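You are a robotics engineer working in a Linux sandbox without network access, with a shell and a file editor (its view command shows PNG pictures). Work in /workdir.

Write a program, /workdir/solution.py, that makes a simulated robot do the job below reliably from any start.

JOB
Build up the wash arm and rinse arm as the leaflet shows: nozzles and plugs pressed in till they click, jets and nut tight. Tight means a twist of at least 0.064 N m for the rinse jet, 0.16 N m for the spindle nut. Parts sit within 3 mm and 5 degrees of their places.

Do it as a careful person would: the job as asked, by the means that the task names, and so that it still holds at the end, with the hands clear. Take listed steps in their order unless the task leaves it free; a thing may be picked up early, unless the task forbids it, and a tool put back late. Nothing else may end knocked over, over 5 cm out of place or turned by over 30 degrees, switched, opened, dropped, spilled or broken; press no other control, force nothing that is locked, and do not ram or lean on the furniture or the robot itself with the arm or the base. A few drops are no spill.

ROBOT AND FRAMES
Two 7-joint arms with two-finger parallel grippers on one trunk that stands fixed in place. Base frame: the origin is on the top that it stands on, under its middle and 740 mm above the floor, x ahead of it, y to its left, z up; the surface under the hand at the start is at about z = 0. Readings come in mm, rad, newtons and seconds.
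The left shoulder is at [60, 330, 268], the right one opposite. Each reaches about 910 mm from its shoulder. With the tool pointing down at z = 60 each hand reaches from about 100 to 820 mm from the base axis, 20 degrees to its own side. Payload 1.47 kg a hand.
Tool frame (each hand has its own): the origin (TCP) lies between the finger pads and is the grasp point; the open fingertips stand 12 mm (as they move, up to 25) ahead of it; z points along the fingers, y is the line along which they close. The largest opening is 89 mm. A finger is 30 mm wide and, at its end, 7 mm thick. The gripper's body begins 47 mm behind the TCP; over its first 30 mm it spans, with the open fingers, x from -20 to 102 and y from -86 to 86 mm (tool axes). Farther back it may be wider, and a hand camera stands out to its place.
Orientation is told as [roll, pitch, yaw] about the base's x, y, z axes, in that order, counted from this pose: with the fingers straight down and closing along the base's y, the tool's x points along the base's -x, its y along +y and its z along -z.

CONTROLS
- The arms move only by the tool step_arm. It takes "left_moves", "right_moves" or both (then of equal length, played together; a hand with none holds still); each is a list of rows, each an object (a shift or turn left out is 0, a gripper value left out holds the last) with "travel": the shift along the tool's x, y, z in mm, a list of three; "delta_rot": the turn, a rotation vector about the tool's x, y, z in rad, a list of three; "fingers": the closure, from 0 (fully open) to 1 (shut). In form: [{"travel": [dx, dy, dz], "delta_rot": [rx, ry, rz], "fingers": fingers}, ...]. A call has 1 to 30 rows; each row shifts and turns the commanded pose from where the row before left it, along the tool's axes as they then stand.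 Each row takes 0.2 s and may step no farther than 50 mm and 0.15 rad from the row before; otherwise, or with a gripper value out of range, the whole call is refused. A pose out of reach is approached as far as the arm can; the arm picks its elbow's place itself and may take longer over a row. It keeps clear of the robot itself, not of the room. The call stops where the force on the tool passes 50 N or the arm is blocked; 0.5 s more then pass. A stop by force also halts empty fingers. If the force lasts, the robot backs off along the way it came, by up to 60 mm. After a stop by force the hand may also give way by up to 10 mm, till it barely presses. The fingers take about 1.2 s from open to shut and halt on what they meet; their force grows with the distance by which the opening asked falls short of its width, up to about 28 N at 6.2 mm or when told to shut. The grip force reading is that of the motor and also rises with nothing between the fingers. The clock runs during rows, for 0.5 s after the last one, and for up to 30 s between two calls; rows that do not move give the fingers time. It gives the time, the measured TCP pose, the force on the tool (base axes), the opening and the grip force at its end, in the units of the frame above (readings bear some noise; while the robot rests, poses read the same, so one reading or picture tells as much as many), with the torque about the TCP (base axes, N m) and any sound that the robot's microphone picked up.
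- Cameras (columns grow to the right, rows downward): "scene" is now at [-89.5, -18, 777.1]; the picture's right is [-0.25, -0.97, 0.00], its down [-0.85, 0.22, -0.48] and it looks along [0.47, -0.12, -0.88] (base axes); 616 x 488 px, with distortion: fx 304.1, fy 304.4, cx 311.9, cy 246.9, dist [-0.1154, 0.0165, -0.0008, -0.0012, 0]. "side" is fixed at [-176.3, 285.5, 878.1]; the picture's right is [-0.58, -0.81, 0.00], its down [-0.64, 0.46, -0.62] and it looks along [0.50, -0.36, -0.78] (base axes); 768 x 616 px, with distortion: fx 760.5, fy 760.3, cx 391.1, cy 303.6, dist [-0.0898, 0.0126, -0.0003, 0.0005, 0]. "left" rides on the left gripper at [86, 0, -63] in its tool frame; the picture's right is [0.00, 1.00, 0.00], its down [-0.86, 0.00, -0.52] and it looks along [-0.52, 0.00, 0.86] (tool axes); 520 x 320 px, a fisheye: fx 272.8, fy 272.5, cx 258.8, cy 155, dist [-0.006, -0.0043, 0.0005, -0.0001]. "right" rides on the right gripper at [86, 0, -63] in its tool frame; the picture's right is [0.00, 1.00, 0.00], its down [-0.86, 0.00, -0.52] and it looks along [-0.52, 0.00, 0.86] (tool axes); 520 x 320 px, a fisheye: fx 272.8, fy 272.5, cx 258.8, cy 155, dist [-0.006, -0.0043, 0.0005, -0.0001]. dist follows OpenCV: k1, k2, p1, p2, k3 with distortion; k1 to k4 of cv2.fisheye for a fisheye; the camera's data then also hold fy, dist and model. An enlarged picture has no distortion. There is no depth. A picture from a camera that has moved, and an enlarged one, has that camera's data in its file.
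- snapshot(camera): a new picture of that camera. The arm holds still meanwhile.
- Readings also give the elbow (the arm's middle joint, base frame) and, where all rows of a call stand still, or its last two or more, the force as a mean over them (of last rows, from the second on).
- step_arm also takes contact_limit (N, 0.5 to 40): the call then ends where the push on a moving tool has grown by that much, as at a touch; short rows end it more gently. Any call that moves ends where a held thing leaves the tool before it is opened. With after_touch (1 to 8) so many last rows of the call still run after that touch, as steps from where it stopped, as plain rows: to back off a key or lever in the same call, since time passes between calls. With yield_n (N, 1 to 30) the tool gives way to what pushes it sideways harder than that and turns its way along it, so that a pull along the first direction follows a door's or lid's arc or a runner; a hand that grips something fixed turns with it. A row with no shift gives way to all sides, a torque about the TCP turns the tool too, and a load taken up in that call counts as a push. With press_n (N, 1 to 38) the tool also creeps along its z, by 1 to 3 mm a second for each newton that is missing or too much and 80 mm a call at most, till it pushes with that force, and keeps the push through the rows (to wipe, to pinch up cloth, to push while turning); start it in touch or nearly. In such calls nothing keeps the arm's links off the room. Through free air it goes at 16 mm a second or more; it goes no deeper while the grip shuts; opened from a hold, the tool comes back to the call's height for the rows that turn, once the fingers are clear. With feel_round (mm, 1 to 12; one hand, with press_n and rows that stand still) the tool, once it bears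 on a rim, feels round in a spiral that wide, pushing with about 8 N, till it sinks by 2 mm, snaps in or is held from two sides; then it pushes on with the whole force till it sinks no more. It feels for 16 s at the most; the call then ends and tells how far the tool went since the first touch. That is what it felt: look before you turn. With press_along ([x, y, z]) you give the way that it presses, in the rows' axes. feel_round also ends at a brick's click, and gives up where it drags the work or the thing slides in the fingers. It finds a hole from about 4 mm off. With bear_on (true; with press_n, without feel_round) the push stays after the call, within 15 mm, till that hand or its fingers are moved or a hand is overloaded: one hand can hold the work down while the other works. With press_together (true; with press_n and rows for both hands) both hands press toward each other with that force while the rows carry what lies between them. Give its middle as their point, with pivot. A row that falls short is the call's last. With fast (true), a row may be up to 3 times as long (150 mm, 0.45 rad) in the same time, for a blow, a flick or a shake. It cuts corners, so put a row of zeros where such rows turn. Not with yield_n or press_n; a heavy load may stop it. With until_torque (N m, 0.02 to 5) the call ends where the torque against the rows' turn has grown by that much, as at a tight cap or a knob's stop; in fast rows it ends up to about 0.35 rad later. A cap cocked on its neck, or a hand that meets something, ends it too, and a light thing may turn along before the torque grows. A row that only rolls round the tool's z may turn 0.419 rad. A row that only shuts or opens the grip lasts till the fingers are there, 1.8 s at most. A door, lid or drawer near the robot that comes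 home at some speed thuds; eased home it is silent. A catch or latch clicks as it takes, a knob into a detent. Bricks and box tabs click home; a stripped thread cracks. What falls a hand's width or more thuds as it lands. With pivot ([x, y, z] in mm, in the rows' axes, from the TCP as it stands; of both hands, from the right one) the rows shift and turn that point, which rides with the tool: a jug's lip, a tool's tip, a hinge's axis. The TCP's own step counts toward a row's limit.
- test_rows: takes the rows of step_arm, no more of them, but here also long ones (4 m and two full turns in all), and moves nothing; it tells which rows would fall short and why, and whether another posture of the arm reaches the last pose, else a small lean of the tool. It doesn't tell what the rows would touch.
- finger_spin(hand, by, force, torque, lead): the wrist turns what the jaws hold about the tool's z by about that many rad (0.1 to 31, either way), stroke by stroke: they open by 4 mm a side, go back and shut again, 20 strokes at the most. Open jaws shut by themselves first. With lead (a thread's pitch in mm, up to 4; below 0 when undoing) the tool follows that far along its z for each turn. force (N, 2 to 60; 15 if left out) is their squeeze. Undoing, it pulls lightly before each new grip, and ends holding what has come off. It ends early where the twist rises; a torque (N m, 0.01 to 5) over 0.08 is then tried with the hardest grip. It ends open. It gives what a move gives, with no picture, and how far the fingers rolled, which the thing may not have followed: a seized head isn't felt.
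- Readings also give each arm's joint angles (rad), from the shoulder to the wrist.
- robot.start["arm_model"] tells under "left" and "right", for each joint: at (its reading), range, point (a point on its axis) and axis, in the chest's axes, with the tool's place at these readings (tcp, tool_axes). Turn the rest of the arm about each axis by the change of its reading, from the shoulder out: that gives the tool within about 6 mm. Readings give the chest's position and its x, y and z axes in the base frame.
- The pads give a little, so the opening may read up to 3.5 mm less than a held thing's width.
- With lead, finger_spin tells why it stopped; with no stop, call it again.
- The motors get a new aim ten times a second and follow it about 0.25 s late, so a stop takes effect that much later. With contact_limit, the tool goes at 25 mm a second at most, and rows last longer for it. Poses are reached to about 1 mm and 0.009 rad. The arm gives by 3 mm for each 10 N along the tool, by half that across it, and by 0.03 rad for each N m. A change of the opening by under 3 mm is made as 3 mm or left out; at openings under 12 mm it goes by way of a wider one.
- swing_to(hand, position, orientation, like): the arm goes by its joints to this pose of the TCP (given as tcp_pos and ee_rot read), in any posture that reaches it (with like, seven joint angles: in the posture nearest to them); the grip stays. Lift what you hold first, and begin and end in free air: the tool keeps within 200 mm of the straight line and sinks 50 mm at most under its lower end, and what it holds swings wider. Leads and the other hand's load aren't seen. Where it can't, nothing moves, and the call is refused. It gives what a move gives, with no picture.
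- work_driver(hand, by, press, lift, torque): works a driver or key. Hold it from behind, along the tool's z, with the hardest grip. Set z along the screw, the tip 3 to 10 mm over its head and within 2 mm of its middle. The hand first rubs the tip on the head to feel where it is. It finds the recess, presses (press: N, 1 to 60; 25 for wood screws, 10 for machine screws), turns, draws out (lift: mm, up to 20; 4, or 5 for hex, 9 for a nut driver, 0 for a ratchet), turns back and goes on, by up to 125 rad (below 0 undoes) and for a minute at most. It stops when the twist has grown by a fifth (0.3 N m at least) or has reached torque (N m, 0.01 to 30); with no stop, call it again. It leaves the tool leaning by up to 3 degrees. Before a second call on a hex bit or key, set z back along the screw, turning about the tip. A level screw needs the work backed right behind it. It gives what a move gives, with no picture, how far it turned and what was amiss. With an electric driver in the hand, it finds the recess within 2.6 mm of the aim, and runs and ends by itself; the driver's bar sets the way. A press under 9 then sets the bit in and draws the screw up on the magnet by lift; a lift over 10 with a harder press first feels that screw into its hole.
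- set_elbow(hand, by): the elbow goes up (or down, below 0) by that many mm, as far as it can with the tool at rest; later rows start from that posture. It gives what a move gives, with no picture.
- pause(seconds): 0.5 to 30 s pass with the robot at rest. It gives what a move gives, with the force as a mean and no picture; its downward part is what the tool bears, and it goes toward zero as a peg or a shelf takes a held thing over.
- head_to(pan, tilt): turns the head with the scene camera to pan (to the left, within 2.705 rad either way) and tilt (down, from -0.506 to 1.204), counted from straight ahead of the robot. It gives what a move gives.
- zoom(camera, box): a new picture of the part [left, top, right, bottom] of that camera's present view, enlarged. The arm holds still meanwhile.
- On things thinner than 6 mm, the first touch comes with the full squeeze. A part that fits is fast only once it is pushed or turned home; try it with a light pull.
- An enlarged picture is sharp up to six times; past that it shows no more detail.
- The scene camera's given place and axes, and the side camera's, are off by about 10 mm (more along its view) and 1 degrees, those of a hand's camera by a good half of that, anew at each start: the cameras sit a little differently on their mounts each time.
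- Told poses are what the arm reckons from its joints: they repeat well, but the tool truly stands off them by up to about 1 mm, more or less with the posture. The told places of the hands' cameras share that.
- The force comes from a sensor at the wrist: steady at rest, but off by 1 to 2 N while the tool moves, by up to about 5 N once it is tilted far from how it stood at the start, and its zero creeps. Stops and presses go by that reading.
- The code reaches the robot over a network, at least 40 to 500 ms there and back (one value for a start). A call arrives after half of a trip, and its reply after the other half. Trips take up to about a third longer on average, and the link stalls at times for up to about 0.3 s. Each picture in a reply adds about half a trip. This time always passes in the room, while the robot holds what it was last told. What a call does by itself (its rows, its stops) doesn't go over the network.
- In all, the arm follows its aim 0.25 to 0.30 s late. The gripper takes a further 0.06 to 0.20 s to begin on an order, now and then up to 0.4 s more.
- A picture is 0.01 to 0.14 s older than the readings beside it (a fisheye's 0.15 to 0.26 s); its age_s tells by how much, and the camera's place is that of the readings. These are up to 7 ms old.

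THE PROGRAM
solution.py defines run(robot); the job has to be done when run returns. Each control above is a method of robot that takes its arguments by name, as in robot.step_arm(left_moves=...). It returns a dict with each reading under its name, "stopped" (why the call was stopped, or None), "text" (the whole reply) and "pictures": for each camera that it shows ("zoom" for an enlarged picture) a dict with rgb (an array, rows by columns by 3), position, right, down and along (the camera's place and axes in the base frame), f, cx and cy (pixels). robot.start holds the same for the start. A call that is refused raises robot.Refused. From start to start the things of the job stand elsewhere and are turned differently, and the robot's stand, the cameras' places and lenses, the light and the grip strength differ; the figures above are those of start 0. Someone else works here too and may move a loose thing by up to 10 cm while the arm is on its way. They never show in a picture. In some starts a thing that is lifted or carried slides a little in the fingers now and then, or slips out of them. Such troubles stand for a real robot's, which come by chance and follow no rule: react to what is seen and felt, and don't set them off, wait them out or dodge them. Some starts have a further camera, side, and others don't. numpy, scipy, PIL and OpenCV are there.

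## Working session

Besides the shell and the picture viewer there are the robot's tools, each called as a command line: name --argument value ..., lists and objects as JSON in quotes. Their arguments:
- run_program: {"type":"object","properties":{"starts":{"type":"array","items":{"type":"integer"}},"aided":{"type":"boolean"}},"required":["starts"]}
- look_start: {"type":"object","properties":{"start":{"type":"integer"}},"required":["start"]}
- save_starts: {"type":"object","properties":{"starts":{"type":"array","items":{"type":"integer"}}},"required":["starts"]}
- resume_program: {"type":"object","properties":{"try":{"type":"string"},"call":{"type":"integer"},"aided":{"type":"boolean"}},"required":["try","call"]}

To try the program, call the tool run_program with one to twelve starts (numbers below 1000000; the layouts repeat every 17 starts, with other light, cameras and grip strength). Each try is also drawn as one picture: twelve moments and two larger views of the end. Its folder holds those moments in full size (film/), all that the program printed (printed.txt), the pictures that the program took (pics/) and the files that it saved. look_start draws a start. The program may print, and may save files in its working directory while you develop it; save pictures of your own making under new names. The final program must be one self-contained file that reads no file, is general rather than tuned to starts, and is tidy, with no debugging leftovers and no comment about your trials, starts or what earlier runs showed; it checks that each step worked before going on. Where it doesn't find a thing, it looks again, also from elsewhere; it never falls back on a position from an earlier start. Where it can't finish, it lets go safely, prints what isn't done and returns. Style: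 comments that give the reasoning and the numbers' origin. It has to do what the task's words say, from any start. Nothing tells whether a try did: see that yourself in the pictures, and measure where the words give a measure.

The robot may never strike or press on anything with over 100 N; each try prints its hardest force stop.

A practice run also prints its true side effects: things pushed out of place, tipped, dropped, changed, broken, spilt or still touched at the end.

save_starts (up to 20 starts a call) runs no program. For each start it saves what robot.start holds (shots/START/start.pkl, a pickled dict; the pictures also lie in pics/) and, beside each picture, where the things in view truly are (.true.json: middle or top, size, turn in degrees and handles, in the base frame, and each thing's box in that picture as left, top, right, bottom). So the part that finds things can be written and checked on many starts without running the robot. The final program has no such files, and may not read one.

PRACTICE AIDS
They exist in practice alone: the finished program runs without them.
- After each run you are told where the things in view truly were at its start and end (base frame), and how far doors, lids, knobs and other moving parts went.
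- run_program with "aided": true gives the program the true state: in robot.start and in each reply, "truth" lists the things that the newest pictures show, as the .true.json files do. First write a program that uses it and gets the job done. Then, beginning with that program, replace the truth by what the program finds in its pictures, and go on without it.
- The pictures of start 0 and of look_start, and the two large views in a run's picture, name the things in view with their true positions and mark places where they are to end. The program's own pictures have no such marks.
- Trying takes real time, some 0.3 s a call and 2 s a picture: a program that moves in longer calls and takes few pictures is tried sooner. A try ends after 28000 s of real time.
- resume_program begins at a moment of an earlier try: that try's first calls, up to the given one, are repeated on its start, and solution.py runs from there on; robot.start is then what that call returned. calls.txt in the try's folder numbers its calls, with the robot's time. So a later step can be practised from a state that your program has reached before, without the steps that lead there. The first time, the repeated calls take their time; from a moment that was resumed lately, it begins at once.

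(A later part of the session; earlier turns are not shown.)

```bash
cd /workdir && cat src/50_vision.py src/60_looking.py
```

```text
# ---------------------------------------------------------------- pictures

class Camera:
    """A camera's lens, and what calibration adds: its true seat on the mount and the colour of its white."""

    def __init__(self, name, data):
        self.name, self.size = name, data["rgb"].shape[1::-1]
        self.matrix = np.array([[data["f"], 0, data["cx"]], [0, data["fy"], data["cy"]], [0, 0, 1]])
        self.distortion, self.fisheye = np.array(data["dist"], float), data["model"] == "fisheye"
        self.mount, self.white = Pose([0, 0, 0]), np.ones(3)

    def pixels(self, points):
        """Where points, given in the camera's frame, fall in its plain (distorted) view."""
        project = cv2.fisheye.projectPoints if self.fisheye else cv2.projectPoints
        return project(points.reshape(-1, 1, 3), np.zeros(3), np.zeros(3), self.matrix, self.distortion)[0].reshape(-1, 2)


def told_pose(data):
    u, _, vt = np.linalg.svd(np.stack([data["right"], data["down"], data["along"]], 1))
    return Pose(data["position"], u @ vt)


class Picture:
    """A picture without distortion. `hidden` marks the pixels that the robot itself covers."""

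    def __init__(self, rgb, pose, f, centre):
        self.rgb, self.pose, self.f, self.centre = rgb, pose, f, np.array(centre, float)
        self.hidden = np.zeros(rgb.shape[:2], np.uint8)

    def project(self, points):
        c = self.pose.local(points)
        return self.f * c[..., :2] / np.maximum(c[..., 2:], 1.0) + self.centre

    def rays(self, uv):
        return np.concatenate([(uv - self.centre) / self.f, np.ones(np.shape(uv)[:-1] + (1,))], -1) @ self.pose.R.T

    def hit(self, uv, z):
        """Where the lines of sight meet the level z."""
        rays = self.rays(np.asarray(uv, float))
        return self.pose.p + rays * (z - self.pose.p[2]) / rays[..., 2:]

    def scale(self, point):
        """Pixels per mm at a point."""
        return self.f / max(self.pose.local(point)[2], 1.0)

    @staticmethod
    def sample(image, uv, outside=0):
        uv = uv.astype(np.float32)
        return cv2.remap(image, uv[..., 0], uv[..., 1], cv2.INTER_LINEAR, borderValue=outside)

    def cover(self, bodies, margin):
        """`hidden`, and with it the pixels of convex bodies (each a set of points), widened by so many pixels."""
        mask = self.hidden.copy()
        for points in bodies:
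            points = points[self.pose.local(points)[:, 2] > 8]
            if len(points) > 2:
                hull = cv2.convexHull(self.project(points).clip(-8000, 8000).astype(np.int32))
                cv2.fillConvexPoly(mask, hull, 255)
                cv2.polylines(mask, [hull], True, 255, 1 + 2 * int(margin))
        return mask

    def shows(self, uv, mask):
        return self.sample(mask, uv[None], 255)[0] == 0 if len(uv) else np.zeros(0, bool)


def overhead(pictures, low, high, scale):
    """Joins pictures taken from one place into one that looks straight down from there, so that things on the
    table have the same size all over it: `scale` pixels per mm, between the corners low and high."""
    eye = pictures[0].pose.p
    whole = Picture(np.zeros((int((high[0] - low[0]) * scale), int((high[1] - low[1]) * scale), 3), np.float32),
                    Pose(eye, [[0, -1, 0], [-1, 0, 0], [0, 0, -1]]), eye[2] * scale,
                    [(high[1] - eye[1]) * scale, (high[0] - eye[0]) * scale])
    table = whole.hit(np.moveaxis(np.indices(whole.hidden.shape)[::-1], 0, -1), 0.0)
    best = np.zeros(whole.hidden.shape)
    for picture in pictures:
        uv = picture.project(table)
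        depth = np.minimum(uv, np.array(picture.hidden.shape[::-1]) - 1 - uv).min(-1)
        chosen = (depth > best) & (picture.sample(picture.hidden, uv) == 0)
        whole.rgb[chosen], best[chosen] = picture.sample(picture.rgb, uv)[chosen], depth[chosen]
    whole.hidden[best == 0] = 255
    return whole


def find_rectangle(picture, signal, size, z, middle, span, yaws):
    """The pose of the level rectangle, within `span` of a place, that holds most of a signal and has least of it round."""
    step, best = 2.0, (-np.inf, None)
    along = np.arange(-span - max(size) / 2 - 20, span + max(size) / 2 + 20, step)
    grid = np.stack(np.meshgrid(along, along, [0], indexing="ij"), -1)[:, :, 0]
    inner, outer = [tuple(2 * int((s + extra) / step / 2) + 1 for s in size[::-1]) for extra in (0, 30)]
    for yaw in yaws:
        frame = Pose([middle[0], middle[1], z], about_z(yaw))
        uv = picture.project(frame(grid))
        value = (signal(picture.sample(picture.rgb, uv)) - 0.5) * (picture.sample(picture.hidden, uv, 255) == 0)
        score = 2 * cv2.boxFilter(value, -1, inner, normalize=False) - cv2.boxFilter(value, -1, outer, normalize=False)
        score[np.abs(grid).max(-1) > span] = -np.inf
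        if score.max() > best[0]:
            best = score.max(), Pose(frame(grid.reshape(-1, 3)[score.argmax()]), frame.R)
    return best[1]


# ---------------------------------------------------------------- fitting outlines

def outline(picture, feature, pose, spacing):
    """Points on a feature's outline, `spacing` pixels apart, and their outward normals in the picture."""
    hulls = []
    for body in feature.bodies + feature.front:
        points = pose(body)
        uv = picture.project(points)
        order = cv2.convexHull(uv.astype(np.float32), returnPoints=False).ravel()
        sides = uv[np.r_[order[1:], order[0]]] - uv[order]
        hulls.append((points[order], uv[order], unit(sides[:, ::-1] * [1, -1]), norm(sides)))
    found, normals = [], []
    for i, (corners, _, outward, lengths) in enumerate(hulls[:len(feature.bodies)]):
        ends = np.cumsum(lengths)
        along = np.arange(spacing / 2, min(ends[-1], 8000), spacing)
        k = np.searchsorted(ends, along)
        points = corners[k] + (1 - (ends[k] - along) / lengths[k])[:, None] * (corners[(k + 1) % len(corners)] - corners[k])
        uv, free = picture.project(points), np.ones(len(k), bool)
        for _, other, other_outward, _ in hulls[:i] + hulls[i + 1:]:
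            free &= (uv @ other_outward.T - (other * other_outward).sum(1)).max(1) > 1.5
        found.append(points[free])
        normals.append(outward[k][free])
    return np.concatenate(found), np.concatenate(normals)


def both_sides(profiles):
    """The means over the three pixels before and the three after each place along profiles."""
    sums = np.cumsum(profiles, 1) / 3
    return sums[:, 4:-6] - sums[:, 1:-9], sums[:, 8:-2] - sums[:, 5:-5]


def find_edges(picture, signal, uv, normals, reach):
    """Looks along each normal, `reach` pixels either way, for the sharpest step: shadows and mirror images on the
    table are blurred. A step that leaves the signal's colour is preferred, but glare can wash any colour out.
    The edge is put at the middle of the change, as blur doesn't shift that. Gives the places and the steps."""
    along = np.arange(-reach - 5, reach + 6)
    colours = picture.sample(picture.rgb, uv[:, None] + along[:, None] * normals[:, None])
    inner, outer = both_sides(np.sqrt(colours))
    drop = np.sqrt(norm(inner - outer) / 5)
    if signal:
        inner, outer = both_sides(signal(colours))
        drop = drop * (0.8 + 0.6 * (inner - outer))
    best = (drop * (1 - 0.3 * (along[5:-5] / reach) ** 2)).argmax(1)
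    rows, near = np.arange(len(uv))[:, None], best[:, None] + np.arange(2, 9)
    change = ((colours[rows, near + 1] - colours[rows, near - 1]) ** 2).sum(-1) ** 1.5 + 1e-6
    return uv + ((change * along[near]).sum(1) / change.sum(1))[:, None] * normals, drop[rows[:, 0], best]


class Edges:
    """Edges found in a picture for points of a model. Each edge and the camera span a plane that its point has to lie in."""

    def __init__(self, picture, mask, pose, features, reach, floor):
        self.eye, scale = picture.pose.p, picture.scale(pose.p)
        points, planes, drops = [np.zeros((0, 3))], [np.zeros((0, 3))], [np.zeros(0)]
        end_on = unit(self.eye - pose.p) @ pose.z
        for feature in features:
            if feature.facing and feature.facing * end_on < 0.2:
                continue
            found, normals = outline(picture, feature, pose, max(feature.spacing * scale, 2.5))
            uv = picture.project(found)
            shown = picture.shows(uv + 4 * normals, mask) & picture.shows(uv - 4 * normals, mask) & (found[:, 2] > floor)
            if shown.any():
                uv, drop = find_edges(picture, feature.signal, uv[shown], normals[shown], max(2, int(reach * scale)))
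                points.append(pose.local(found[shown]))
                planes.append(unit(np.cross(picture.rays(uv), picture.rays(uv + normals[shown, ::-1] * [-1, 1]))))
                drops.append(drop)
        self.points, self.planes = np.concatenate(points), np.concatenate(planes)
        self.weights = ramp(np.concatenate(drops), 0.25, 0.5)

    def misses(self, pose):
        return ((pose(self.points) - self.eye) * self.planes).sum(1)


def stiffness(shift, twist, axes=np.eye(3)):
    """How firmly a pose is known, from its likely errors along (mm) and about (rad) three axes."""
    spread = np.r_[np.broadcast_to(shift, 3), np.broadcast_to(twist, 3)]
    both = np.kron(np.eye(2), axes)
    return both @ np.diag(spread ** -2.0) @ both.T


def fit(views, features, start, firmness, reaches=(5, 2.5, 1.2, 0.8), floor=-np.inf):
    """Moves a model from `start` till its outlines lie on the edges in the views (pairs of picture and mask).
    What lies under the level `floor` is hidden. Gives the pose, the share of the outline that has an edge on it, and the edges."""
    pose = start
    for reach in reaches:
        edges = [Edges(picture, mask, pose, features, reach, floor) for picture, mask in views]
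        planes, weights = np.concatenate([e.planes for e in edges]), np.concatenate([e.weights for e in edges])
        if len(weights) < 8:
            return start, 0.0, edges
        noise = max(0.15, reach / 4)
        for _ in range(4):
            misses = np.concatenate([e.misses(pose) for e in edges])
            slopes = np.c_[planes, np.cross(np.concatenate([e.points for e in edges]) @ pose.R.T, planes)]
            # Neighbouring edges err together, so that about six of them tell as much as a single one would.
            weighted = slopes.T * weights / (noise ** 2 + misses ** 2) / 6
            off = np.r_[pose.p - start.p, turn_of(pose.R @ start.R.T)]
            step = -np.linalg.solve(weighted @ slopes + firmness, weighted @ misses + firmness @ off)
            pose = Pose(pose.p + step[:3], turn(step[3:]) @ pose.R)
    misses = np.concatenate([e.misses(pose) for e in edges])
    return pose, float(np.mean(weights / (1 + (misses / (0.3 + 0.3 * reaches[-1])) ** 4))), edges


# ---------------------------------------------------------------- recognising parts

def peaks(score, least, apart):
    """The pixels where a score is highest within a distance, the highest first."""
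    rows, columns = np.nonzero((score > least) & (score == ndimage.maximum_filter(score, 1 + 2 * int(apart * 0.7))))
    kept = []
    for k in np.argsort(-score[rows, columns]):
        uv = np.array([columns[k], rows[k]], float)
        if all(norm(uv - other) > apart for other in kept):
            kept.append(uv)
    return kept


def blobs(flat, kind):
    """Lines of sight to the patches of a kind's colour and size in an overhead picture."""
    radius = min(kind.width / 2, 25) * flat.f / (flat.pose.p[2] - 20)
    reach = int(radius * 1.5) + 1
    distance = np.hypot(*np.mgrid[-reach:reach + 1, -reach:reach + 1]) / radius
    inside = ramp(distance, 1.05, 0.8) * (distance > 0.9 * kind.bore / kind.width)
    around = (distance > 1.15) & (distance < 1.5)
    template = (inside / inside.sum() - 0.6 * around / around.sum()).astype(np.float32)
    rgb = flat.rgb
    if kind.colour is black:        # against its own background, as the table is dark in places and glares in others
        background = cv2.medianBlur(rgb.max(-1).clip(0, 255).astype(np.uint8), 4 * int(radius) + 1)
        rgb = rgb * (105 / np.clip(background, 60, 150).astype(np.float32))[..., None]
    score = cv2.filter2D(kind.colour(rgb) * (flat.hidden == 0), -1, template, borderType=cv2.BORDER_CONSTANT)
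    return peaks(score, 0.36, 1.3 * radius)


def search_outline(flat, kind, z, yaws):
    """The likeliest level poses of a steel part, whose origin lies at about the height z, by matching the
    directions of its edges all over an overhead picture. Directions are doubled, so that the sign doesn't count."""
    shade = np.sqrt(flat.rgb)
    field = ((cv2.Sobel(shade, -1, 1, 0) + 1j * cv2.Sobel(shade, -1, 0, 1)) ** 2).sum(-1)
    field *= ramp(np.sqrt(np.abs(field)), 1, 5) / (np.abs(field) + 1e-6) * (cv2.dilate(flat.hidden, np.ones((5, 5))) == 0)
    size = [fft.next_fast_len(n + 120) for n in field.shape]
    spectrum = fft.fft2(ndimage.gaussian_filter(field, 1.0).astype(np.complex64), size)
    face, found = kind.bodies[0][:, 2].max(), []
    for yaw in yaws:
        template, pose = np.zeros(size, np.complex64), Pose(flat.hit([0, 0], z + face), about_z(yaw))
        for feature in kind.features[:2]:
            points, normals = outline(flat, Feature(body * [1, 1, 0] for body in feature.bodies), pose, 1.0)
            u, v = flat.project(points).round().astype(int).T
            template[v, u] = (normals @ [1, 1j]) ** 2
        score = fft.ifft2(spectrum * fft.fft2(template).conj()).real[:field.shape[0], :field.shape[1]]
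        v, u = np.unravel_index(score.argmax(), score.shape)
        found.append((score[v, u] / np.abs(template).sum(), Pose(flat.hit([u, v], z + face) - face * UP, pose.R)))
    return [pose for _, pose in sorted(found, key=lambda entry: -entry[0])[:5]]


def rest_on(kind, axes, place, floor):
    """The pose in which a part with these axes touches the level `floor`."""
    return Pose([place[0], place[1], floor - (kind.points @ axes[2]).min()], axes)


def lying_tilt(kind):
    """A part lies on the side of its head; only the bush tips on to its stem, by atan(9 / 22)."""
    return np.radians(68 if kind is BUSH else 90)


def attitudes(kind):
    """The ways in which a part may lie."""
    upright = [about_z(k * np.pi / 9) for k in range(3 if kind is NUT else 1)]
    if len(kind.bodies) == 1:
        return upright + [about_z(k * np.pi / 4) @ about_y(np.pi / 2) for k in range(4 if kind is SPACER else 0)]
    return (upright + [about_y(np.pi) @ axes for axes in upright]
            + [about_z(k * np.pi / 6) @ about_y(lying_tilt(kind)) for k in range(12)])


def recognise(views, kind, sight, floors):
    """The best fit of a kind of part on a line of sight (a picture and a pixel). It is first tried in each way that it
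    can rest on one of the levels `floors`. It is then let free, as it may lean on something."""
    def refit(part, height, tilt, reaches):
        spin = 0.25 if kind is NUT or abs(part.pose.z[2]) < 0.9 else tilt
        in_socket = SOCKET_FLOOR in floors and part.pose.z[2] > 0.99 and abs(part.pose.p[2] - kind.middle - SOCKET_FLOOR) < 1.5
        return Part(kind, *fit(views, kind.features, part.pose, stiffness([4, 4, height], [tilt, tilt, spin]), reaches,
                               RACK_TOP if in_socket else -np.inf)[:2], close)

    def best(parts, count=1):
        return sorted(parts, key=lambda part: -part.share)[:count]

    close, resting = len(views) > 1, []
    for axes in attitudes(kind):
        for floor in floors:
            if floor != SOCKET_FLOOR or (axes[2, 2] > 0.99 and kind in (NOZZLE, PLUG, JET)):
                height = rest_on(kind, axes, np.zeros(2), floor).p[2]
                bulk = height - axes[2, 2] * (5 if kind is BUSH else 0)
                resting.append(refit(Part(kind, Pose([*sight[0].hit(sight[1], bulk)[:2], height], axes)), 0.05, 0.002,
                                     (0.25 * kind.width, 0.13 * kind.width, 1.5)))
    # The arm's own reckoning is off by up to 1 mm, so the height is not held quite fast.
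    fine = (1.5, 1, 0.8, 0.8) if close else (2, 1.5, 1.5)
    part = best(refit(part, 0.12, 0.002, fine) for part in best(resting, 3))[0]
    if part.share > (0.9 if close else 0.7):
        return part
    leaning = best(refit(part, 3 if close else 1, 0.2, (5, 4, 3) + fine) for part in best(resting, 4))[0]
    return leaning if leaning.share > part.share + 0.25 * (1.05 - part.share) else part


# ---------------------------------------------------------------- looking

def corners(solid):
    return solid.pose(np.array(list(np.ndindex(2, 2, 2))) * 2 * solid.half - solid.half)


def view_pose(target, axes, distance, aside=24.0):
    """The tool pose from which the hand's camera has a target at some distance, `aside` degrees off the fingers' direction."""
    sight = axes @ [-np.sin(np.radians(aside)), 0, np.cos(np.radians(aside))]
    return Pose(target - distance * sight - axes @ CAMERA_AT, axes)


class Eyes:
    """Takes pictures, and calibrates the cameras on the bench."""

    def __init__(self, rig):
        self.rig, self.bench = rig, None
        self.cameras = {name: Camera(name, rig.robot.start["pictures"][name]) for name in ("scene",) + HANDS}
        self.seat = {hand: rig.pose(hand).inverse() * told_pose(rig.robot.start["pictures"][hand]) for hand in HANDS}
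        self.head = None

    def told(self, name):
        return self.head if name == "scene" else self.rig.pose(name) * self.seat[name]

    def zoom(self, name, box):
        camera = self.cameras[name]
        data = self.rig.call("zoom", camera=name, box=[int(v) for v in box])["pictures"]["zoom"]
        rgb = cv2.GaussianBlur(data["rgb"].astype(np.float32), (0, 0), 0.9) / camera.white.astype(np.float32)
        picture = Picture(rgb, told_pose(data) * camera.mount, data["f"], [data["cx"], data["cy"]])
        picture.hidden = picture.cover(self.robot_bodies(name), 4)
        return picture

    def robot_bodies(self, name):
        """The robot's own parts that may come into a camera's view, each as a set of points."""
        bodies = [corners(MAST[0].grown(3))] if name == "scene" else []
        for hand in HANDS:
            solids = finger_solids(self.rig.opening(hand)) + ([] if hand == name else BODY_SOLIDS)
            bodies += [self.rig.pose(hand)(corners(solid)) for solid in solids]
            if hand != name:
                bodies += [centre + radius * BALL for centre, radius in zip(*arm_balls(hand, self.rig.joints(hand), NO_BALLS))]
        return bodies

    def shoot(self, name, target, radius):
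        """An enlarged picture of what lies within `radius` of a point."""
        camera = self.cameras[name]
        seen = (self.told(name) * camera.mount).local(target)
        middle, half = camera.pixels(seen)[0], camera.matrix[0, 0] * np.arctan(radius / norm(seen))
        half = min(half, min(camera.size) / 2 - 1)
        middle = np.clip(middle, half, np.array(camera.size) - half)
        if name in HANDS:
            self.rig.rest(name, 1)      # a hand's picture is up to 0.26 s old
        return self.zoom(name, np.r_[middle - half, middle + half])

    def view(self, hand, target, radius, distance, slant, solids, unlike=None):
        """A hand's picture of a place, from the nearest pose whose line of sight is free of the solids, slants from
        the vertical by so many degrees (from, to), and differs by 30 degrees from that of the picture `unlike`."""
        now = self.rig.pose(hand)
        poses = [view_pose(target, aim(yaw, pitch), distance, aside) for yaw in range(0, 360, 30)
                 for pitch in (0, -20, -40, -60, 15) for aside in (14, 28, 42) if slant[0] <= abs(pitch + aside) <= slant[1]]
        for pose in sorted(poses, key=lambda p: norm(p.p - now.p) + 120 * norm(turn_of(now.R.T @ p.R)) + 250 * (1 + p.z[2])):
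            sight = unit(pose(CAMERA_AT) - target)
            if unlike and angle_between(sight, unlike.pose.p - target) < np.radians(30):
                continue
            if not apart(target + np.arange(25, distance, 6)[:, None] * sight, solids, 12):
                continue
            try:
                self.rig.go(hand, pose)
            except NoWay:
                continue
            return self.shoot(hand, target, radius)
        raise NoWay(f"the {hand} camera has no view of this place")

    def panorama(self):
        """The whole work place from the head, out of six enlarged pictures."""
        camera, pictures = self.cameras["scene"], []
        for x in (-135, 110):
            for y in (-410, 0, 410):
                patch = self.bench(corners(Solid([x - 135, y - 215, 0], [x + 135, y + 215, 30])))
                uv = camera.pixels((self.head * camera.mount).local(patch))
                pictures.append(self.zoom("scene", np.r_[np.maximum(uv.min(0), 0), np.minimum(uv.max(0), camera.size)]))
        return overhead(pictures, self.bench.p + [-280, -630, 0], self.bench.p + [260, 620, 0], 1.4)

    def find_bench(self):
        """Finds the blue mat; the head camera's told place is good for about 25 mm on the table."""
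        self.rig.call("head_to", pan=0.0, tilt=1.1)
        self.rig.call("pause", seconds=0.5)
        self.head = told_pose(self.rig.call("snapshot", camera="scene")["pictures"]["scene"])
        picture = self.zoom("scene", [0, 0, *self.cameras["scene"].size])
        picture.hidden[:] = 0
        mat = find_rectangle(picture, bluish, 2 * MAT.half[:2], MAT_TOP, [380, 0], 260, np.radians(np.arange(-30, 31)))
        self.set_bench(Pose(level(mat.p), mat.R), margin=25)

    def set_bench(self, bench, margin=0.0):
        self.bench = bench
        self.rig.room = MAST + [solid.moved(bench).grown(margin) for solid in SURROUNDINGS]

    def rack_edges(self, picture, side):
        rack = RACKS[side].moved(self.bench)
        found = find_rectangle(picture, not_bluish, 2 * rack.half[:2], RACK_TOP, rack.pose.p, 45, [heading(rack.pose.x)])
        start = Pose(level(found.p - self.bench.R @ RACKS[side].pose.p), self.bench.R)
        middle = Pose(RACKS[side].pose.p)
        return fit([(picture, picture.hidden)], [Feature([middle.local(corners(RACKS[side]))], not_bluish, 3)], start * middle,
                   stiffness(10, 0.03), (8, 4, 2, 1.2, 0.8))

    def calibrate_hand(self, hand):
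        """The rack on the hand's side is seen with the wrist turned several ways and from two heights. Only the
        camera's true seat and the rack's true place make all these views agree."""
        camera, rack = self.cameras[hand], RACKS[hand].moved(self.bench)
        size, views = rack.half[0], []
        for yaw, pitch, distance in ((0, 0, 290), (-70, 0, 200), (-130, -10, 260), (-20, -22, 220), (60, 0, 260), (120, 0, 200)):
            try:
                self.rig.go(hand, view_pose(rack.pose.p, aim(yaw * MIRROR[hand], pitch), distance + size - 60, 28))
            except NoWay:
                continue
            picture = self.shoot(hand, rack.pose.p, size * 1.45 + (15 if views else 35))
            seen, share, (edges,) = self.rack_edges(picture, hand)
            if share > 0.5:
                views.append((picture, edges))
                rack = Solid(-rack.half, rack.half, Pose([*seen.p[:2], rack.pose.p[2]], rack.pose.R))
        if len(views) < 3:
            raise Trouble(f"the {hand} camera doesn't find its rack")

        def placed(x):
            return Pose(rack.pose.p + [x[6], x[7], 0], about_z(x[8] / 100) @ rack.pose.R)

        def misses(x):
            change = Pose(x[:3], turn(x[3:6] / 100))
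            return np.concatenate([e.weights * e.misses(p.pose * change.inverse() * p.pose.inverse() * placed(x))
                                   for p, e in views] + [0.03 * x[:6]])

        x = least_squares(misses, np.zeros(9), loss="soft_l1", f_scale=0.3).x
        x = least_squares(misses, x, loss="cauchy", f_scale=0.2).x
        camera.mount = camera.mount * Pose(x[:3], turn(x[3:6] / 100))
        camera.white = camera.white * np.median([self.white_of(p, placed(x), rack.half) for p, _ in views], 0)
        print(hand, x, np.median(np.abs(misses(x))), len(views), camera.white)  #DEV
        return placed(x).p

    @staticmethod
    def white_of(picture, pose, half):
        """The colour of a rack's top, scaled so that it comes out as 200 in each channel."""
        points = pose(np.random.default_rng(0).uniform(-0.8, 0.8, (1, 200, 3)) * [half[0], half[1], 0] + [0, 0, half[2]])
        return np.median(picture.sample(picture.rgb, picture.project(points))[0], 0) / 200

    def calibrate(self):
        places = {hand: self.calibrate_hand(hand) for hand in HANDS}
        for hand in HANDS:
            self.rig.park(hand)
        plan = {hand: RACKS[hand].pose.p for hand in HANDS}
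        axes = about_z(heading(places["left"] - places["right"]) - heading(plan["left"] - plan["right"]))
        self.set_bench(Pose(level(np.mean([places[hand] - axes @ plan[hand] for hand in HANDS], 0)), axes))
        print('bench', self.bench.p, heading(self.bench.x), norm(places["left"] - places["right"]) - norm(plan["left"] - plan["right"]))  #DEV

        camera, picture = self.cameras["scene"], self.panorama()
        mat = find_rectangle(picture, bluish, 2 * MAT.half[:2], MAT_TOP, self.bench.p, 50, np.radians(np.arange(-4, 4.1, 0.5)) + heading(axes[:, 0]))
        features = [Feature([corners(MAT)], bluish, 8)] + [Feature([corners(rack)], not_bluish, 3) for rack in RACKS.values()]
        seen, share, _ = fit([(picture, picture.hidden)], features, Pose(level(mat.p), mat.R), stiffness(15, 0.03), (12, 8, 4, 2, 1.5, 1.5))
        camera.mount = self.head.inverse() * self.bench * seen.inverse() * self.head
        camera.white = self.white_of(picture, seen * RACKS["left"].pose, RACKS["left"].half)
        print('head', camera.mount.p, turn_of(camera.mount.R) * 100, share, camera.white)  #DEV
```

```bash
cd /workdir && cat src/65_scene.py src/70_grasps.py
```

```text
# ---------------------------------------------------------------- what is where

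class Scene:
    """Keeps track of the manifold, of what is built on it and of the loose parts."""

    def __init__(self, rig, eyes):
        self.rig, self.eyes = rig, eyes
        self.manifold, self.built, self.loose = None, [], []
        self.fixtures = [solid.moved(eyes.bench) for solid in (*RACKS.values(), *RESTS, MAT, TABLE)]

    def floor(self, points):
        """The height of what a part at these places would rest on."""
        return np.max([(np.abs(solid.pose.local(points)) < solid.half)[..., :2].all(-1) * (solid.pose.p[2] + solid.half[2])
                       for solid in self.fixtures], 0)

    def floors(self, point):
        """The levels that a part seen about here may rest on."""
        levels = {float(self.floor(point + 7 * toward(a))) for a in np.arange(4) * np.pi / 2}
        return sorted(levels | ({SOCKET_FLOOR} if RACK_TOP in levels else set()))

    def standing(self):
        return ([self.manifold] if self.manifold else []) + self.built

    def obstacles(self, *without):
        return (self.fixtures + [solid.grown(5) for solid in self.rig.room]
                + [solid for part in self.loose + self.standing() if part not in without for solid in part.bounds()])

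    def tall(self, *without):
        """The solids that may hang over a loose part or hide it."""
        return [solid for part in self.standing() + [p for p in self.loose if p.kind in ARMS] if part not in without
                for solid in part.solids()]

    def hands_for(self, place):
        """Both hands, the nearer first."""
        return HANDS if place[1] > 0 else HANDS[::-1]

    def home(self, kind):
        """The axes of a fitted part. Seen from above, the leaflet has the arms crossed and midway between the
        manifold's four bolts; the wash arm is put across the bench, where each hand reaches one end."""
        yaw = heading(self.eyes.bench.x)
        return about_z(yaw + wrap(heading(self.manifold.pose.x) - yaw, np.pi / 2) + np.pi / 2 * (kind is WASH_ARM))

    def missing(self, kind):
        return kind.count - sum(part.kind is kind for part in self.loose + self.built)

    def off_limits(self, picture):
        """Hides the leaflet, whose drawings show the same parts, and the next work place."""
        picture.hidden = picture.cover([corners(solid.moved(self.eyes.bench)) for solid in SURROUNDINGS[2:]], 0)

    def find_steel(self, picture, flat, kind):
        z, yaws = (0.0, np.arange(0, 90, 10)) if kind is MANIFOLD else (kind.middle + 12, np.arange(0, 180, 2))
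        firmness = stiffness([8, 8, 0.1], [0.001, 0.001, 0.3]) if kind is MANIFOLD else stiffness([8, 8, 6], [0.04, 0.04, 0.1])
        fits = [fit([(picture, picture.hidden)], kind.features, start, firmness, (6, 4, 2.5, 1.5))[:2]
                for start in search_outline(flat, kind, z, np.radians(yaws))]
        return Part(kind, *max(fits, key=lambda entry: entry[1]))

    def find_small(self, views, flat, expected=()):
        """The small parts that the views show. They are sought at the patches of colour in an overhead picture, and where expected."""
        sights = [(kind, uv) for kind in SMALL_KINDS for uv in blobs(flat, kind)]
        for part in expected:
            uv = flat.project(part.pose.p)
            if not any(kind is part.kind and norm(uv - other) < 4 * flat.scale(part.pose.p) for kind, other in sights):
                sights.append((part.kind, uv))
        found = [recognise(views, kind, (flat, uv), self.floors(flat.hit(uv, 22))) for kind, uv in sights]
        kept = []
        for part in sorted(found, key=lambda p: -p.share):
            if part.share > 0.5 and all(norm(level(part.pose.p - p.pose.p)) > 0.3 * (part.kind.width + p.kind.width) for p in kept):
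                kept.append(part)
        return kept

    def read(self, picture, low, high):
        """The parts in a picture from above."""
        self.off_limits(picture)
        steel = []
        for kind in (MANIFOLD, *ARMS):
            if not any(part.kind is kind for part in self.standing()):
                picture.hidden = picture.cover([body for part in self.standing() + steel for body in part.bodies()], 1)
                steel.append(self.find_steel(picture, overhead([picture], low, high, 0.55), kind))
        picture.hidden = picture.cover([body for part in self.standing() + steel for body in part.bodies()], 1)
        return steel + self.find_small([(picture, picture.hidden)], overhead([picture], low, high, 0.7))

    def survey(self):
        """Looks the whole bench over with the head."""
        for hand in HANDS:
            self.rig.park(hand)
        bench = self.eyes.bench.p
        found = self.read(self.eyes.panorama(), bench + [-280, -630, 0], bench + [260, 620, 0])
        if not self.manifold:
            self.manifold = found.pop(0)
            self.manifold.pose = Pose(self.manifold.pose.p, self.home(MANIFOLD))
        known, self.loose = self.loose, []
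        for part in found:
            same = [old for old in known if old.kind is part.kind and norm(old.pose.p - part.pose.p) < 7]
            self.loose.append(same[0] if same and same[0].close else part)
            known = [old for old in known if old not in same]
        for old in known:       # it may only be hidden from the head, so a hand will look there
            if self.missing(old.kind) > 0:
                self.loose.append(Part(old.kind, old.pose, 0.0))
        self.update_work()
        print('survey', self.manifold, self.loose)  #DEV

    def update_work(self):
        self.rig.work = [solid for part in self.standing() for solid in part.solids()]

    def masks(self, pictures, parts):
        return [(picture, picture.cover([body for part in parts for body in part.bodies()], 3)) for picture in pictures]

    def two_views(self, target, radius, distance, subject=None):
        """A steep and a slanting picture of a place, by the nearer hand that has a view of it."""
        for hand in self.hands_for(target):
            self.rig.park(OTHER[hand])
            self.rig.fingers(hand, max(self.rig.opening(hand), 40))
            try:
                steep = self.eyes.view(hand, target, radius, distance, (0, 28), self.tall(subject))
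                return [steep, self.eyes.view(hand, target, radius, distance, (36, 48), self.tall(subject), steep)]
            except NoWay:
                continue
        raise NoWay("neither hand has a view of this place")

    def read_close(self, pictures, place):
        """The small parts round a place in a hand's two pictures."""
        large = self.standing() + [part for part in self.loose if part.kind in ARMS]
        for picture in pictures:
            self.off_limits(picture)
        views = self.masks(pictures, large)
        flat = overhead(pictures[:1], place - 70, place + 70, 1.0)
        flat.hidden = flat.cover([body for part in large for body in part.bodies()], 0)
        expected = [part for part in self.loose if part.kind in SMALL_KINDS and norm(level(part.pose.p - place)) < 40]
        found = [part for part in self.find_small(views, flat, expected) if norm(level(part.pose.p - place)) < 45]
        for i, part in enumerate(found):
            others = [other for other in found if other is not part]
            if any(norm(other.pose.p - part.pose.p) < other.kind.radius + part.kind.radius + 12 for other in others):
                sight = flat, flat.project(part.pose.p)
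                found[i] = recognise(self.masks(pictures, large + others), part.kind, sight, self.floors(part.pose.p))
        return found

    def inspect(self, place):
        """Measures the small parts round a place with a hand's camera, and forgets those that aren't there."""
        found = self.read_close(self.two_views(place, 55, 185), place)
        self.loose = found + [part for part in self.loose if part.kind in ARMS or (
            norm(level(part.pose.p - place)) > 20 and all(norm(level(part.pose.p - new.pose.p)) > 14 for new in found))]
        print('inspect', place, found)  #DEV

    def in_front(self, part):
        """The parts that may hide some of this one."""
        return [other for other in self.loose + self.standing() if other is not part and other.heights()[1] > part.pose.p[2] + 1
                and not (other is self.manifold and part in self.built)]

    def refit(self, pictures, part, firmness, reaches=(3, 2, 1.2, 0.8), held=()):
        """The pose of a known part in new pictures, and the share of its outline that they show there."""
        in_socket = part in self.loose and part.heights()[0] < self.floor(part.pose.p) - 5
        pose, share, _ = fit(self.masks(pictures, self.in_front(part) + list(held)), part.kind.features, part.pose, firmness, reaches,
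                             RACK_TOP if in_socket else -np.inf)
        print('  refit', part, 'by', pose.p - part.pose.p, np.degrees(turn_of(pose.R @ part.pose.R.T)), round(share, 2), 'pic', pictures[0].index)  #DEV
        return pose, share

    def measure(self, part):
        """Measures a part with a hand's camera. A small one is then replaced by what is found there."""
        if part.kind in SMALL_KINDS:
            return self.inspect(part.pose.p)
        is_bar = part.kind in ARMS
        pictures = self.two_views(part.pose.p + UP * (0 if is_bar else 25), 115, 260, part)
        firmness = stiffness(5, 0.1) if is_bar else stiffness([5, 5, 0.3], [0.001, 0.001, 0.1])
        pose, part.share = self.refit(pictures, part, firmness, (6, 4, 2.5, 1.5, 1, 0.8))
        if part.share < 0.4:
            raise Astray(f"the {part.kind.name} isn't where it was seen")
        part.move(pose)
        part.close = True
        self.update_work()


# ---------------------------------------------------------------- planning grasps

# The tool's pitches at which a part is put down. Below -60 and above 34 degrees the hand's body meets the table.
PITCHES = (0, -15, 15, -30, 30, 34, -40, -48, -56, -60)
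PAD_SPOTS = np.stack(np.meshgrid(np.arange(-14, 14.1, 0.5), [0], np.arange(-20, 4, 0.5)), -1).reshape(-1, 3)
PAD_GAP = 0.6       # between the pads' corners and the table
WASH_ZONE, RINSE_ZONE = np.array([72, 245]), np.array([200, 80])        # where the fitted arms bar the way to the table


class Way:
    """How a part is to be gripped and put down. The fingers take it by a `band`, or by its two ends where that is
    None. It is put down with the tool at `pitch` and its axis at `tilt` from upright. On its seat the pads end
    `pad_gap` above the band's lower edge; else the table is the limit."""

    def __init__(self, kind, band, pitch, tilt=0, pad_gap=None):
        self.pitch, self.tilt, self.by_ends = pitch, tilt, band is None
        ends = kind.points[:, 2]
        middle, half, self.width = band or ((ends.min() + ends.max()) / 2, 4.0, float(np.ptp(ends)))
        self.middle = middle * UP
        self.line = half * (UP if self.by_ends else self.axes(0)[2])        # of contact, in the tool frame
        self.room = half - pad_gap if pad_gap else rest_on(kind, about_y(np.radians(tilt)), [0, 0], 0)(self.middle)[2] - PAD_GAP
        self.cost = 0.01 * abs(pitch) + 0.5 * (band != kind.bands[0])

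    def axes(self, spin):
        """The tool's axes in the part's frame."""
        return aim(spin, 0, self.tilt) if self.by_ends else aim(spin, self.pitch + self.tilt)

    def grasp(self, part, spin, opening, *limits):
        """The grasp that has the line of contact well inside the pads, or None where too little of it is on them.
        Each of the limits is a direction in the tool frame, and how far the pads may stand out that way from the line's middle."""
        tip = tip_depth(self.width)
        spots = PAD_SPOTS + [0, 0, tip]
        for way, room in limits + ((-aim(0, self.pitch)[2], self.room),):
            reach = max(np.abs(way[:2]) @ [FINGER_HALF, gape / 2 + 7] + way[2] * tip_depth(gape) for gape in (self.width, opening))
            spots = spots[spots @ way >= reach - room]
        points = spots[:, None] + np.linspace(-1, 1, 9)[:, None] * self.line
        inside = np.minimum(FINGER_HALF - np.abs(points[..., 0]), tip - points[..., 2])
        covered = ramp(inside, 0, 3).mean(1)
        worth = covered + 0.02 * np.minimum(inside[:, 4], 9) - 0.002 * np.abs(spots[:, 0])
        if not len(spots) or covered[worth.argmax()] < 0.38:
            return None
        axes = self.axes(spin)
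        return Grasp(part, Pose(self.middle - axes @ spots[worth.argmax()], axes), self, opening, self.cost + 2 * (1.2 - worth.max()))


class Grasp:
    """`hold` is the tool's pose in the part's frame. The fingers come to it with an `opening`."""

    def __init__(self, part, hold, way, opening, cost):
        self.part, self.hold, self.way, self.opening, self.cost = part, hold, way, opening, cost
        self.width, self.hand = way.width, None

    def tool(self):
        return self.part.pose * self.hold

    def approach(self):
        """The pose from which the pads go down along the part's sides."""
        tool = self.tool()
        return tool + 22 * unit(UP - (UP @ tool.y) * tool.y)

    def load(self):
        balls = self.part.kind.balls
        return np.c_[self.hold.local(balls[:, :3]), balls[:, 3]]

    def has_room(self, tool, solids, tall):
        """Whether the hand, open or shut, clears the solids at a pose, and the tall ones on its way up from there."""
        skin = tool(hand_skin(self.opening))
        return (apart(skin, solids, 0.3) and apart(tool(hand_skin(self.width)), solids, 0.3)
                and apart(skin + np.arange(12, 110, 12)[:, None, None] * UP, tall, 0.5))


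class Planner:
    """Finds how a part can be taken and where it can be put down. Nothing moves."""

    def __init__(self, rig, scene):
        self.rig, self.scene = rig, scene

    def pinned(self, part, without):
        """Whether an arm lies on the part or hangs over it."""
        bars = [solid for bar in self.scene.loose + self.scene.built if bar.kind in ARMS and bar is not part and bar not in without
                for solid in bar.solids()]
        skin = np.concatenate([solid.skin(4) for solid in part.solids()])
        return not apart(skin + np.arange(6, 130, 8)[:, None, None] * UP, bars, -2.5)

    def grasps(self, part, ways, without=()):
        """The grasps that the things round a part leave room for, the most upright first."""
        if self.pinned(part, without):
            return
        solids, tall = self.scene.obstacles(part, *without), self.scene.tall(part, *without)
        level_spin = np.degrees(heading(part.pose.R.T @ np.cross(UP, part.pose.z))) + 90
        options = []
        for way in ways:
            for k, spin in enumerate((0, 180) if part.kind in ARMS else level_spin + np.arange(0, 360, 15)):
                tool = part.pose.R @ way.axes(spin)
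                lean, roll = np.degrees([np.arccos(np.clip(-tool[2, 2], -1, 1)), np.arcsin(min(abs(tool[2, 1]), 1))])
                if lean < 67 and roll < 32:
                    options.append((0.01 * lean + 0.025 * roll + 0.05 * (k % 2), way, spin))
        for cost, way, spin in sorted(options, key=lambda option: option[0] + option[1].cost):
            if grasp := self.fitting(part, way, spin, solids, tall):
                grasp.cost += cost
                yield grasp

    def fitting(self, part, way, spin, solids, tall):
        """The deepest grasp that there is room for; the last one tried leaves a finger on the mat's edge."""
        down = -(part.pose.R @ way.axes(spin))[2]
        height = part.pose(way.middle)[2] - max(part.heights()[0], self.scene.floor(part.pose.p)) - PAD_GAP
        for lift in (0, 2, 4, 6, MAT_TOP):
            for spare in (12, 6):
                grasp = way.grasp(part, spin, way.width + spare, (down, height - lift))
                if (grasp and grasp.has_room(grasp.tool(), solids, tall) and apart(grasp.approach()(hand_skin(grasp.opening)), solids, 1)
                        and all(apart(grasp.hold(hand_skin(gape)), part.kind.solids, 0.2) for gape in (way.width + 1, grasp.opening))):
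                    grasp.cost += 0.06 * (12 - spare)
                    return grasp
        return None

    def reachable(self, hand, grasps):
        """Those of the grasps that the arm can make, with a view of the part from above; the best of each dozen first."""
        while batch := list(islice(grasps, 12)):
            for grasp in batch:
                space = self.rig.space(hand, hand_balls(grasp.opening), alone=True)
                hover, target = space.above(grasp.approach()), grasp.tool()([0, 0, 20])
                grasp.hand = hand
                grasp.cost += 0.5 * space.entry([hover, grasp.approach(), grasp.tool()], self.rig.joints(hand))[1]
                grasp.cost += 2 * (not apart(np.linspace(target, hover(CAMERA_AT), 30), self.scene.tall(grasp.part), 8))
            yield from sorted((grasp for grasp in batch if grasp.cost < np.inf), key=lambda grasp: grasp.cost)

    def placings(self, grasp, goals, alone=True):
        """Those of a part's goal poses that the hand can put it in, the best first."""
        space = self.rig.space(grasp.hand, np.r_[hand_balls(grasp.width), grasp.load()], alone)
        solids, tall = self.scene.obstacles(grasp.part), self.scene.tall(grasp.part)
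        if not alone:
            other = OTHER[grasp.hand]
            solids += [s.moved(self.rig.pose(other)).grown(8) for s in finger_solids(self.rig.opening(other)) + BODY_SOLIDS]
        costs = [space.entry([space.above(goal * grasp.hold), goal * grasp.hold], self.rig.joints(grasp.hand))[1]
                 if grasp.has_room(goal * grasp.hold, solids, tall) else np.inf for goal in goals]
        return [goals[i] for i in np.argsort(costs) if costs[i] < np.inf]

    def ways_to(self, seat):
        """The ways of putting a part on its seat that the spindle and the other parts leave room for."""
        kind, ways = seat.kind, []
        solids = self.scene.obstacles(*self.scene.loose)
        for pitch in (0,) if seat.base.kind in ARMS or kind is NUT else PITCHES:
            way = Way(kind, kind.bands[0], pitch, pad_gap=seat.pad_gap)
            grasp = way.grasp(None, 0, kind.width + 12)
            if grasp and any(grasp.has_room(goal * grasp.hold, solids, self.rig.work) for goal in seat.goals()):
                ways.append(way)
        return ways

    @staticmethod
    def ways_aside(kind, upright):
        if upright:
            return [Way(kind, band, pitch) for band in kind.bands for pitch in PITCHES]
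        if len(kind.bands) == 1:
            return []
        return ([Way(kind, band, pitch, tilt) for band in kind.bands for pitch in PITCHES for tilt in (90, -90)]
                + [Way(kind, None, 0, tilt) for tilt in (90, -90)])

    def to_seat(self, part, seat, without=()):
        """A grasp with which the part can be put on its seat as it lies, or None."""
        ways = self.ways_to(seat)
        for hand in seat.hands(self.scene.hands_for(part.pose.p)):
            failed = []
            for grasp in self.reachable(hand, (g for g in self.grasps(part, ways, without) if g.way not in failed)):
                if grasp.way not in failed:
                    if self.placings(grasp, seat.goals()):
                        return grasp
                    failed.append(grasp.way)
        return None

    def spots(self, part, wish):
        """Free, level places for a part, near `wish` and outside the arms' zones, the best first, each with a heading."""
        scene, kind = self.scene, part.kind
        grid = np.stack(np.meshgrid(np.arange(-230, 161, 15), np.arange(-450, 451, 15), [0]), -1).reshape(-1, 3)
        places = scene.eyes.bench(grid)
        solids = [solid for solid in scene.obstacles(part) if solid not in scene.fixtures[-2:]]
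        found = []
        for yaw in np.arange(6) * np.pi / 6 if kind in ARMS else [0]:
            balls = places[:, None] + kind.balls[:, :3] @ about_z(yaw).T
            floors = scene.floor(balls[:, :, None] + (kind.balls[0, 3] + 6) * np.array([toward(k * np.pi / 3) for k in range(6)]))
            balls[..., 2] = floors.max((1, 2))[:, None] + 6
            room = np.min([solid.distance(balls) for solid in solids], 0).min(1) - kind.balls[0, 3]
            offset = np.abs(scene.manifold.pose.local(balls)[..., :2])
            barred = (offset < WASH_ZONE).all(-1) | (offset < RINSE_ZONE).all(-1) & (kind in (JET, TOP_WASHER, NUT))
            cost = norm(level(places - wish)) / 350 - np.minimum(room, 45) / 25 + 0.5 * (floors[:, 0, 0] != MAT_TOP)
            usable = (np.ptp(floors, axis=(1, 2)) == 0) & (floors[:, 0, 0] <= MAT_TOP) & (room > 10) & ~barred.any(1)
            found += [(cost[i], places[i] + floors[i, 0, 0] * UP, yaw) for i in np.flatnonzero(usable & (norm(level(places - part.pose.p)) > 40))]
        kept = []
        for _, place, yaw in sorted(found, key=lambda entry: entry[0]):
            if all(norm(place - other) > 45 for other, _ in kept):
                kept.append((place, yaw))
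                yield kept[-1]

    def put_aside(self, grasp, wish, useful):
        """A pose at a free spot that the hand can put the part in and that is `useful`, or None."""
        kind, way = grasp.part.kind, grasp.way
        for place, along in islice(self.spots(grasp.part, wish), 10):
            yaws = np.degrees(along) + np.array([0, 180]) if kind in ARMS else range(0, 360, 30)
            goals = [rest_on(kind, aim(yaw, way.pitch) @ grasp.hold.R.T, place, place[2]) for yaw in yaws]
            for goal in self.placings(grasp, goals)[:4 if way.tilt else 1]:
                if useful(Part(kind, goal, close=True)):
                    return goal
        return None

    def to_spot(self, part, upright, wish, useful, without=()):
        """A grasp and a goal pose that bring the part to a free spot, upright or on its side; or None."""
        for hand in self.scene.hands_for(part.pose.p):
            failed = []
            for grasp in self.reachable(hand, (g for g in self.grasps(part, self.ways_aside(part.kind, upright), without) if g.way not in failed)):
                if grasp.way not in failed:
                    if goal := self.put_aside(grasp, wish, useful):
                        return grasp, goal
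                    failed.append(grasp.way)
                if len(failed) == 3:
                    break
        return None

    def can_take(self, part, ways, hands, *without):
        return any(next(self.reachable(hand, islice(self.grasps(part, ways, without), 12)), None) for hand in hands)

    def better_place(self, part, wish, useful, without=()):
        """The next move toward having the part upright at a `useful` spot. Where it can't be stood up from where
        it lies, as when it is upside down or hemmed in, it is first laid down where it can."""
        def can_stand(laid):
            return self.can_take(laid, self.ways_aside(part.kind, True), self.scene.hands_for(laid.pose.p), part)

        return self.to_spot(part, True, wish, useful, without) or self.to_spot(part, False, part.pose.p, can_stand, without)

    def on_bar(self, hand, bar, reach):
        """Grasps on a fitted arm, `reach` along it from the spindle, with the pads 14 mm down its sides."""
        kind = bar.kind
        band = kind.face - 7, 7, round(2 * float(np.interp(abs(reach), *kind.half_widths.T)), 1)
        solids, tall = self.scene.obstacles(bar), self.scene.tall(bar, *bar.carried)
        grasps = []
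        for spin in (0, 180):
            for pitch in (0, -20, 20):
                grasp = Way(kind, band, pitch, pad_gap=0.1).grasp(bar, spin, band[2] + 20)
                grasp.hold += [reach, 0, 0]
                # Its camera, which stands far out, is best turned away from the other hand.
                grasp.cost += 0.8 * (grasp.hold.x[0] * reach < 0)
                if grasp.has_room(grasp.tool(), solids, tall):
                    grasps.append(grasp)
        return self.reachable(hand, iter(grasps))
```

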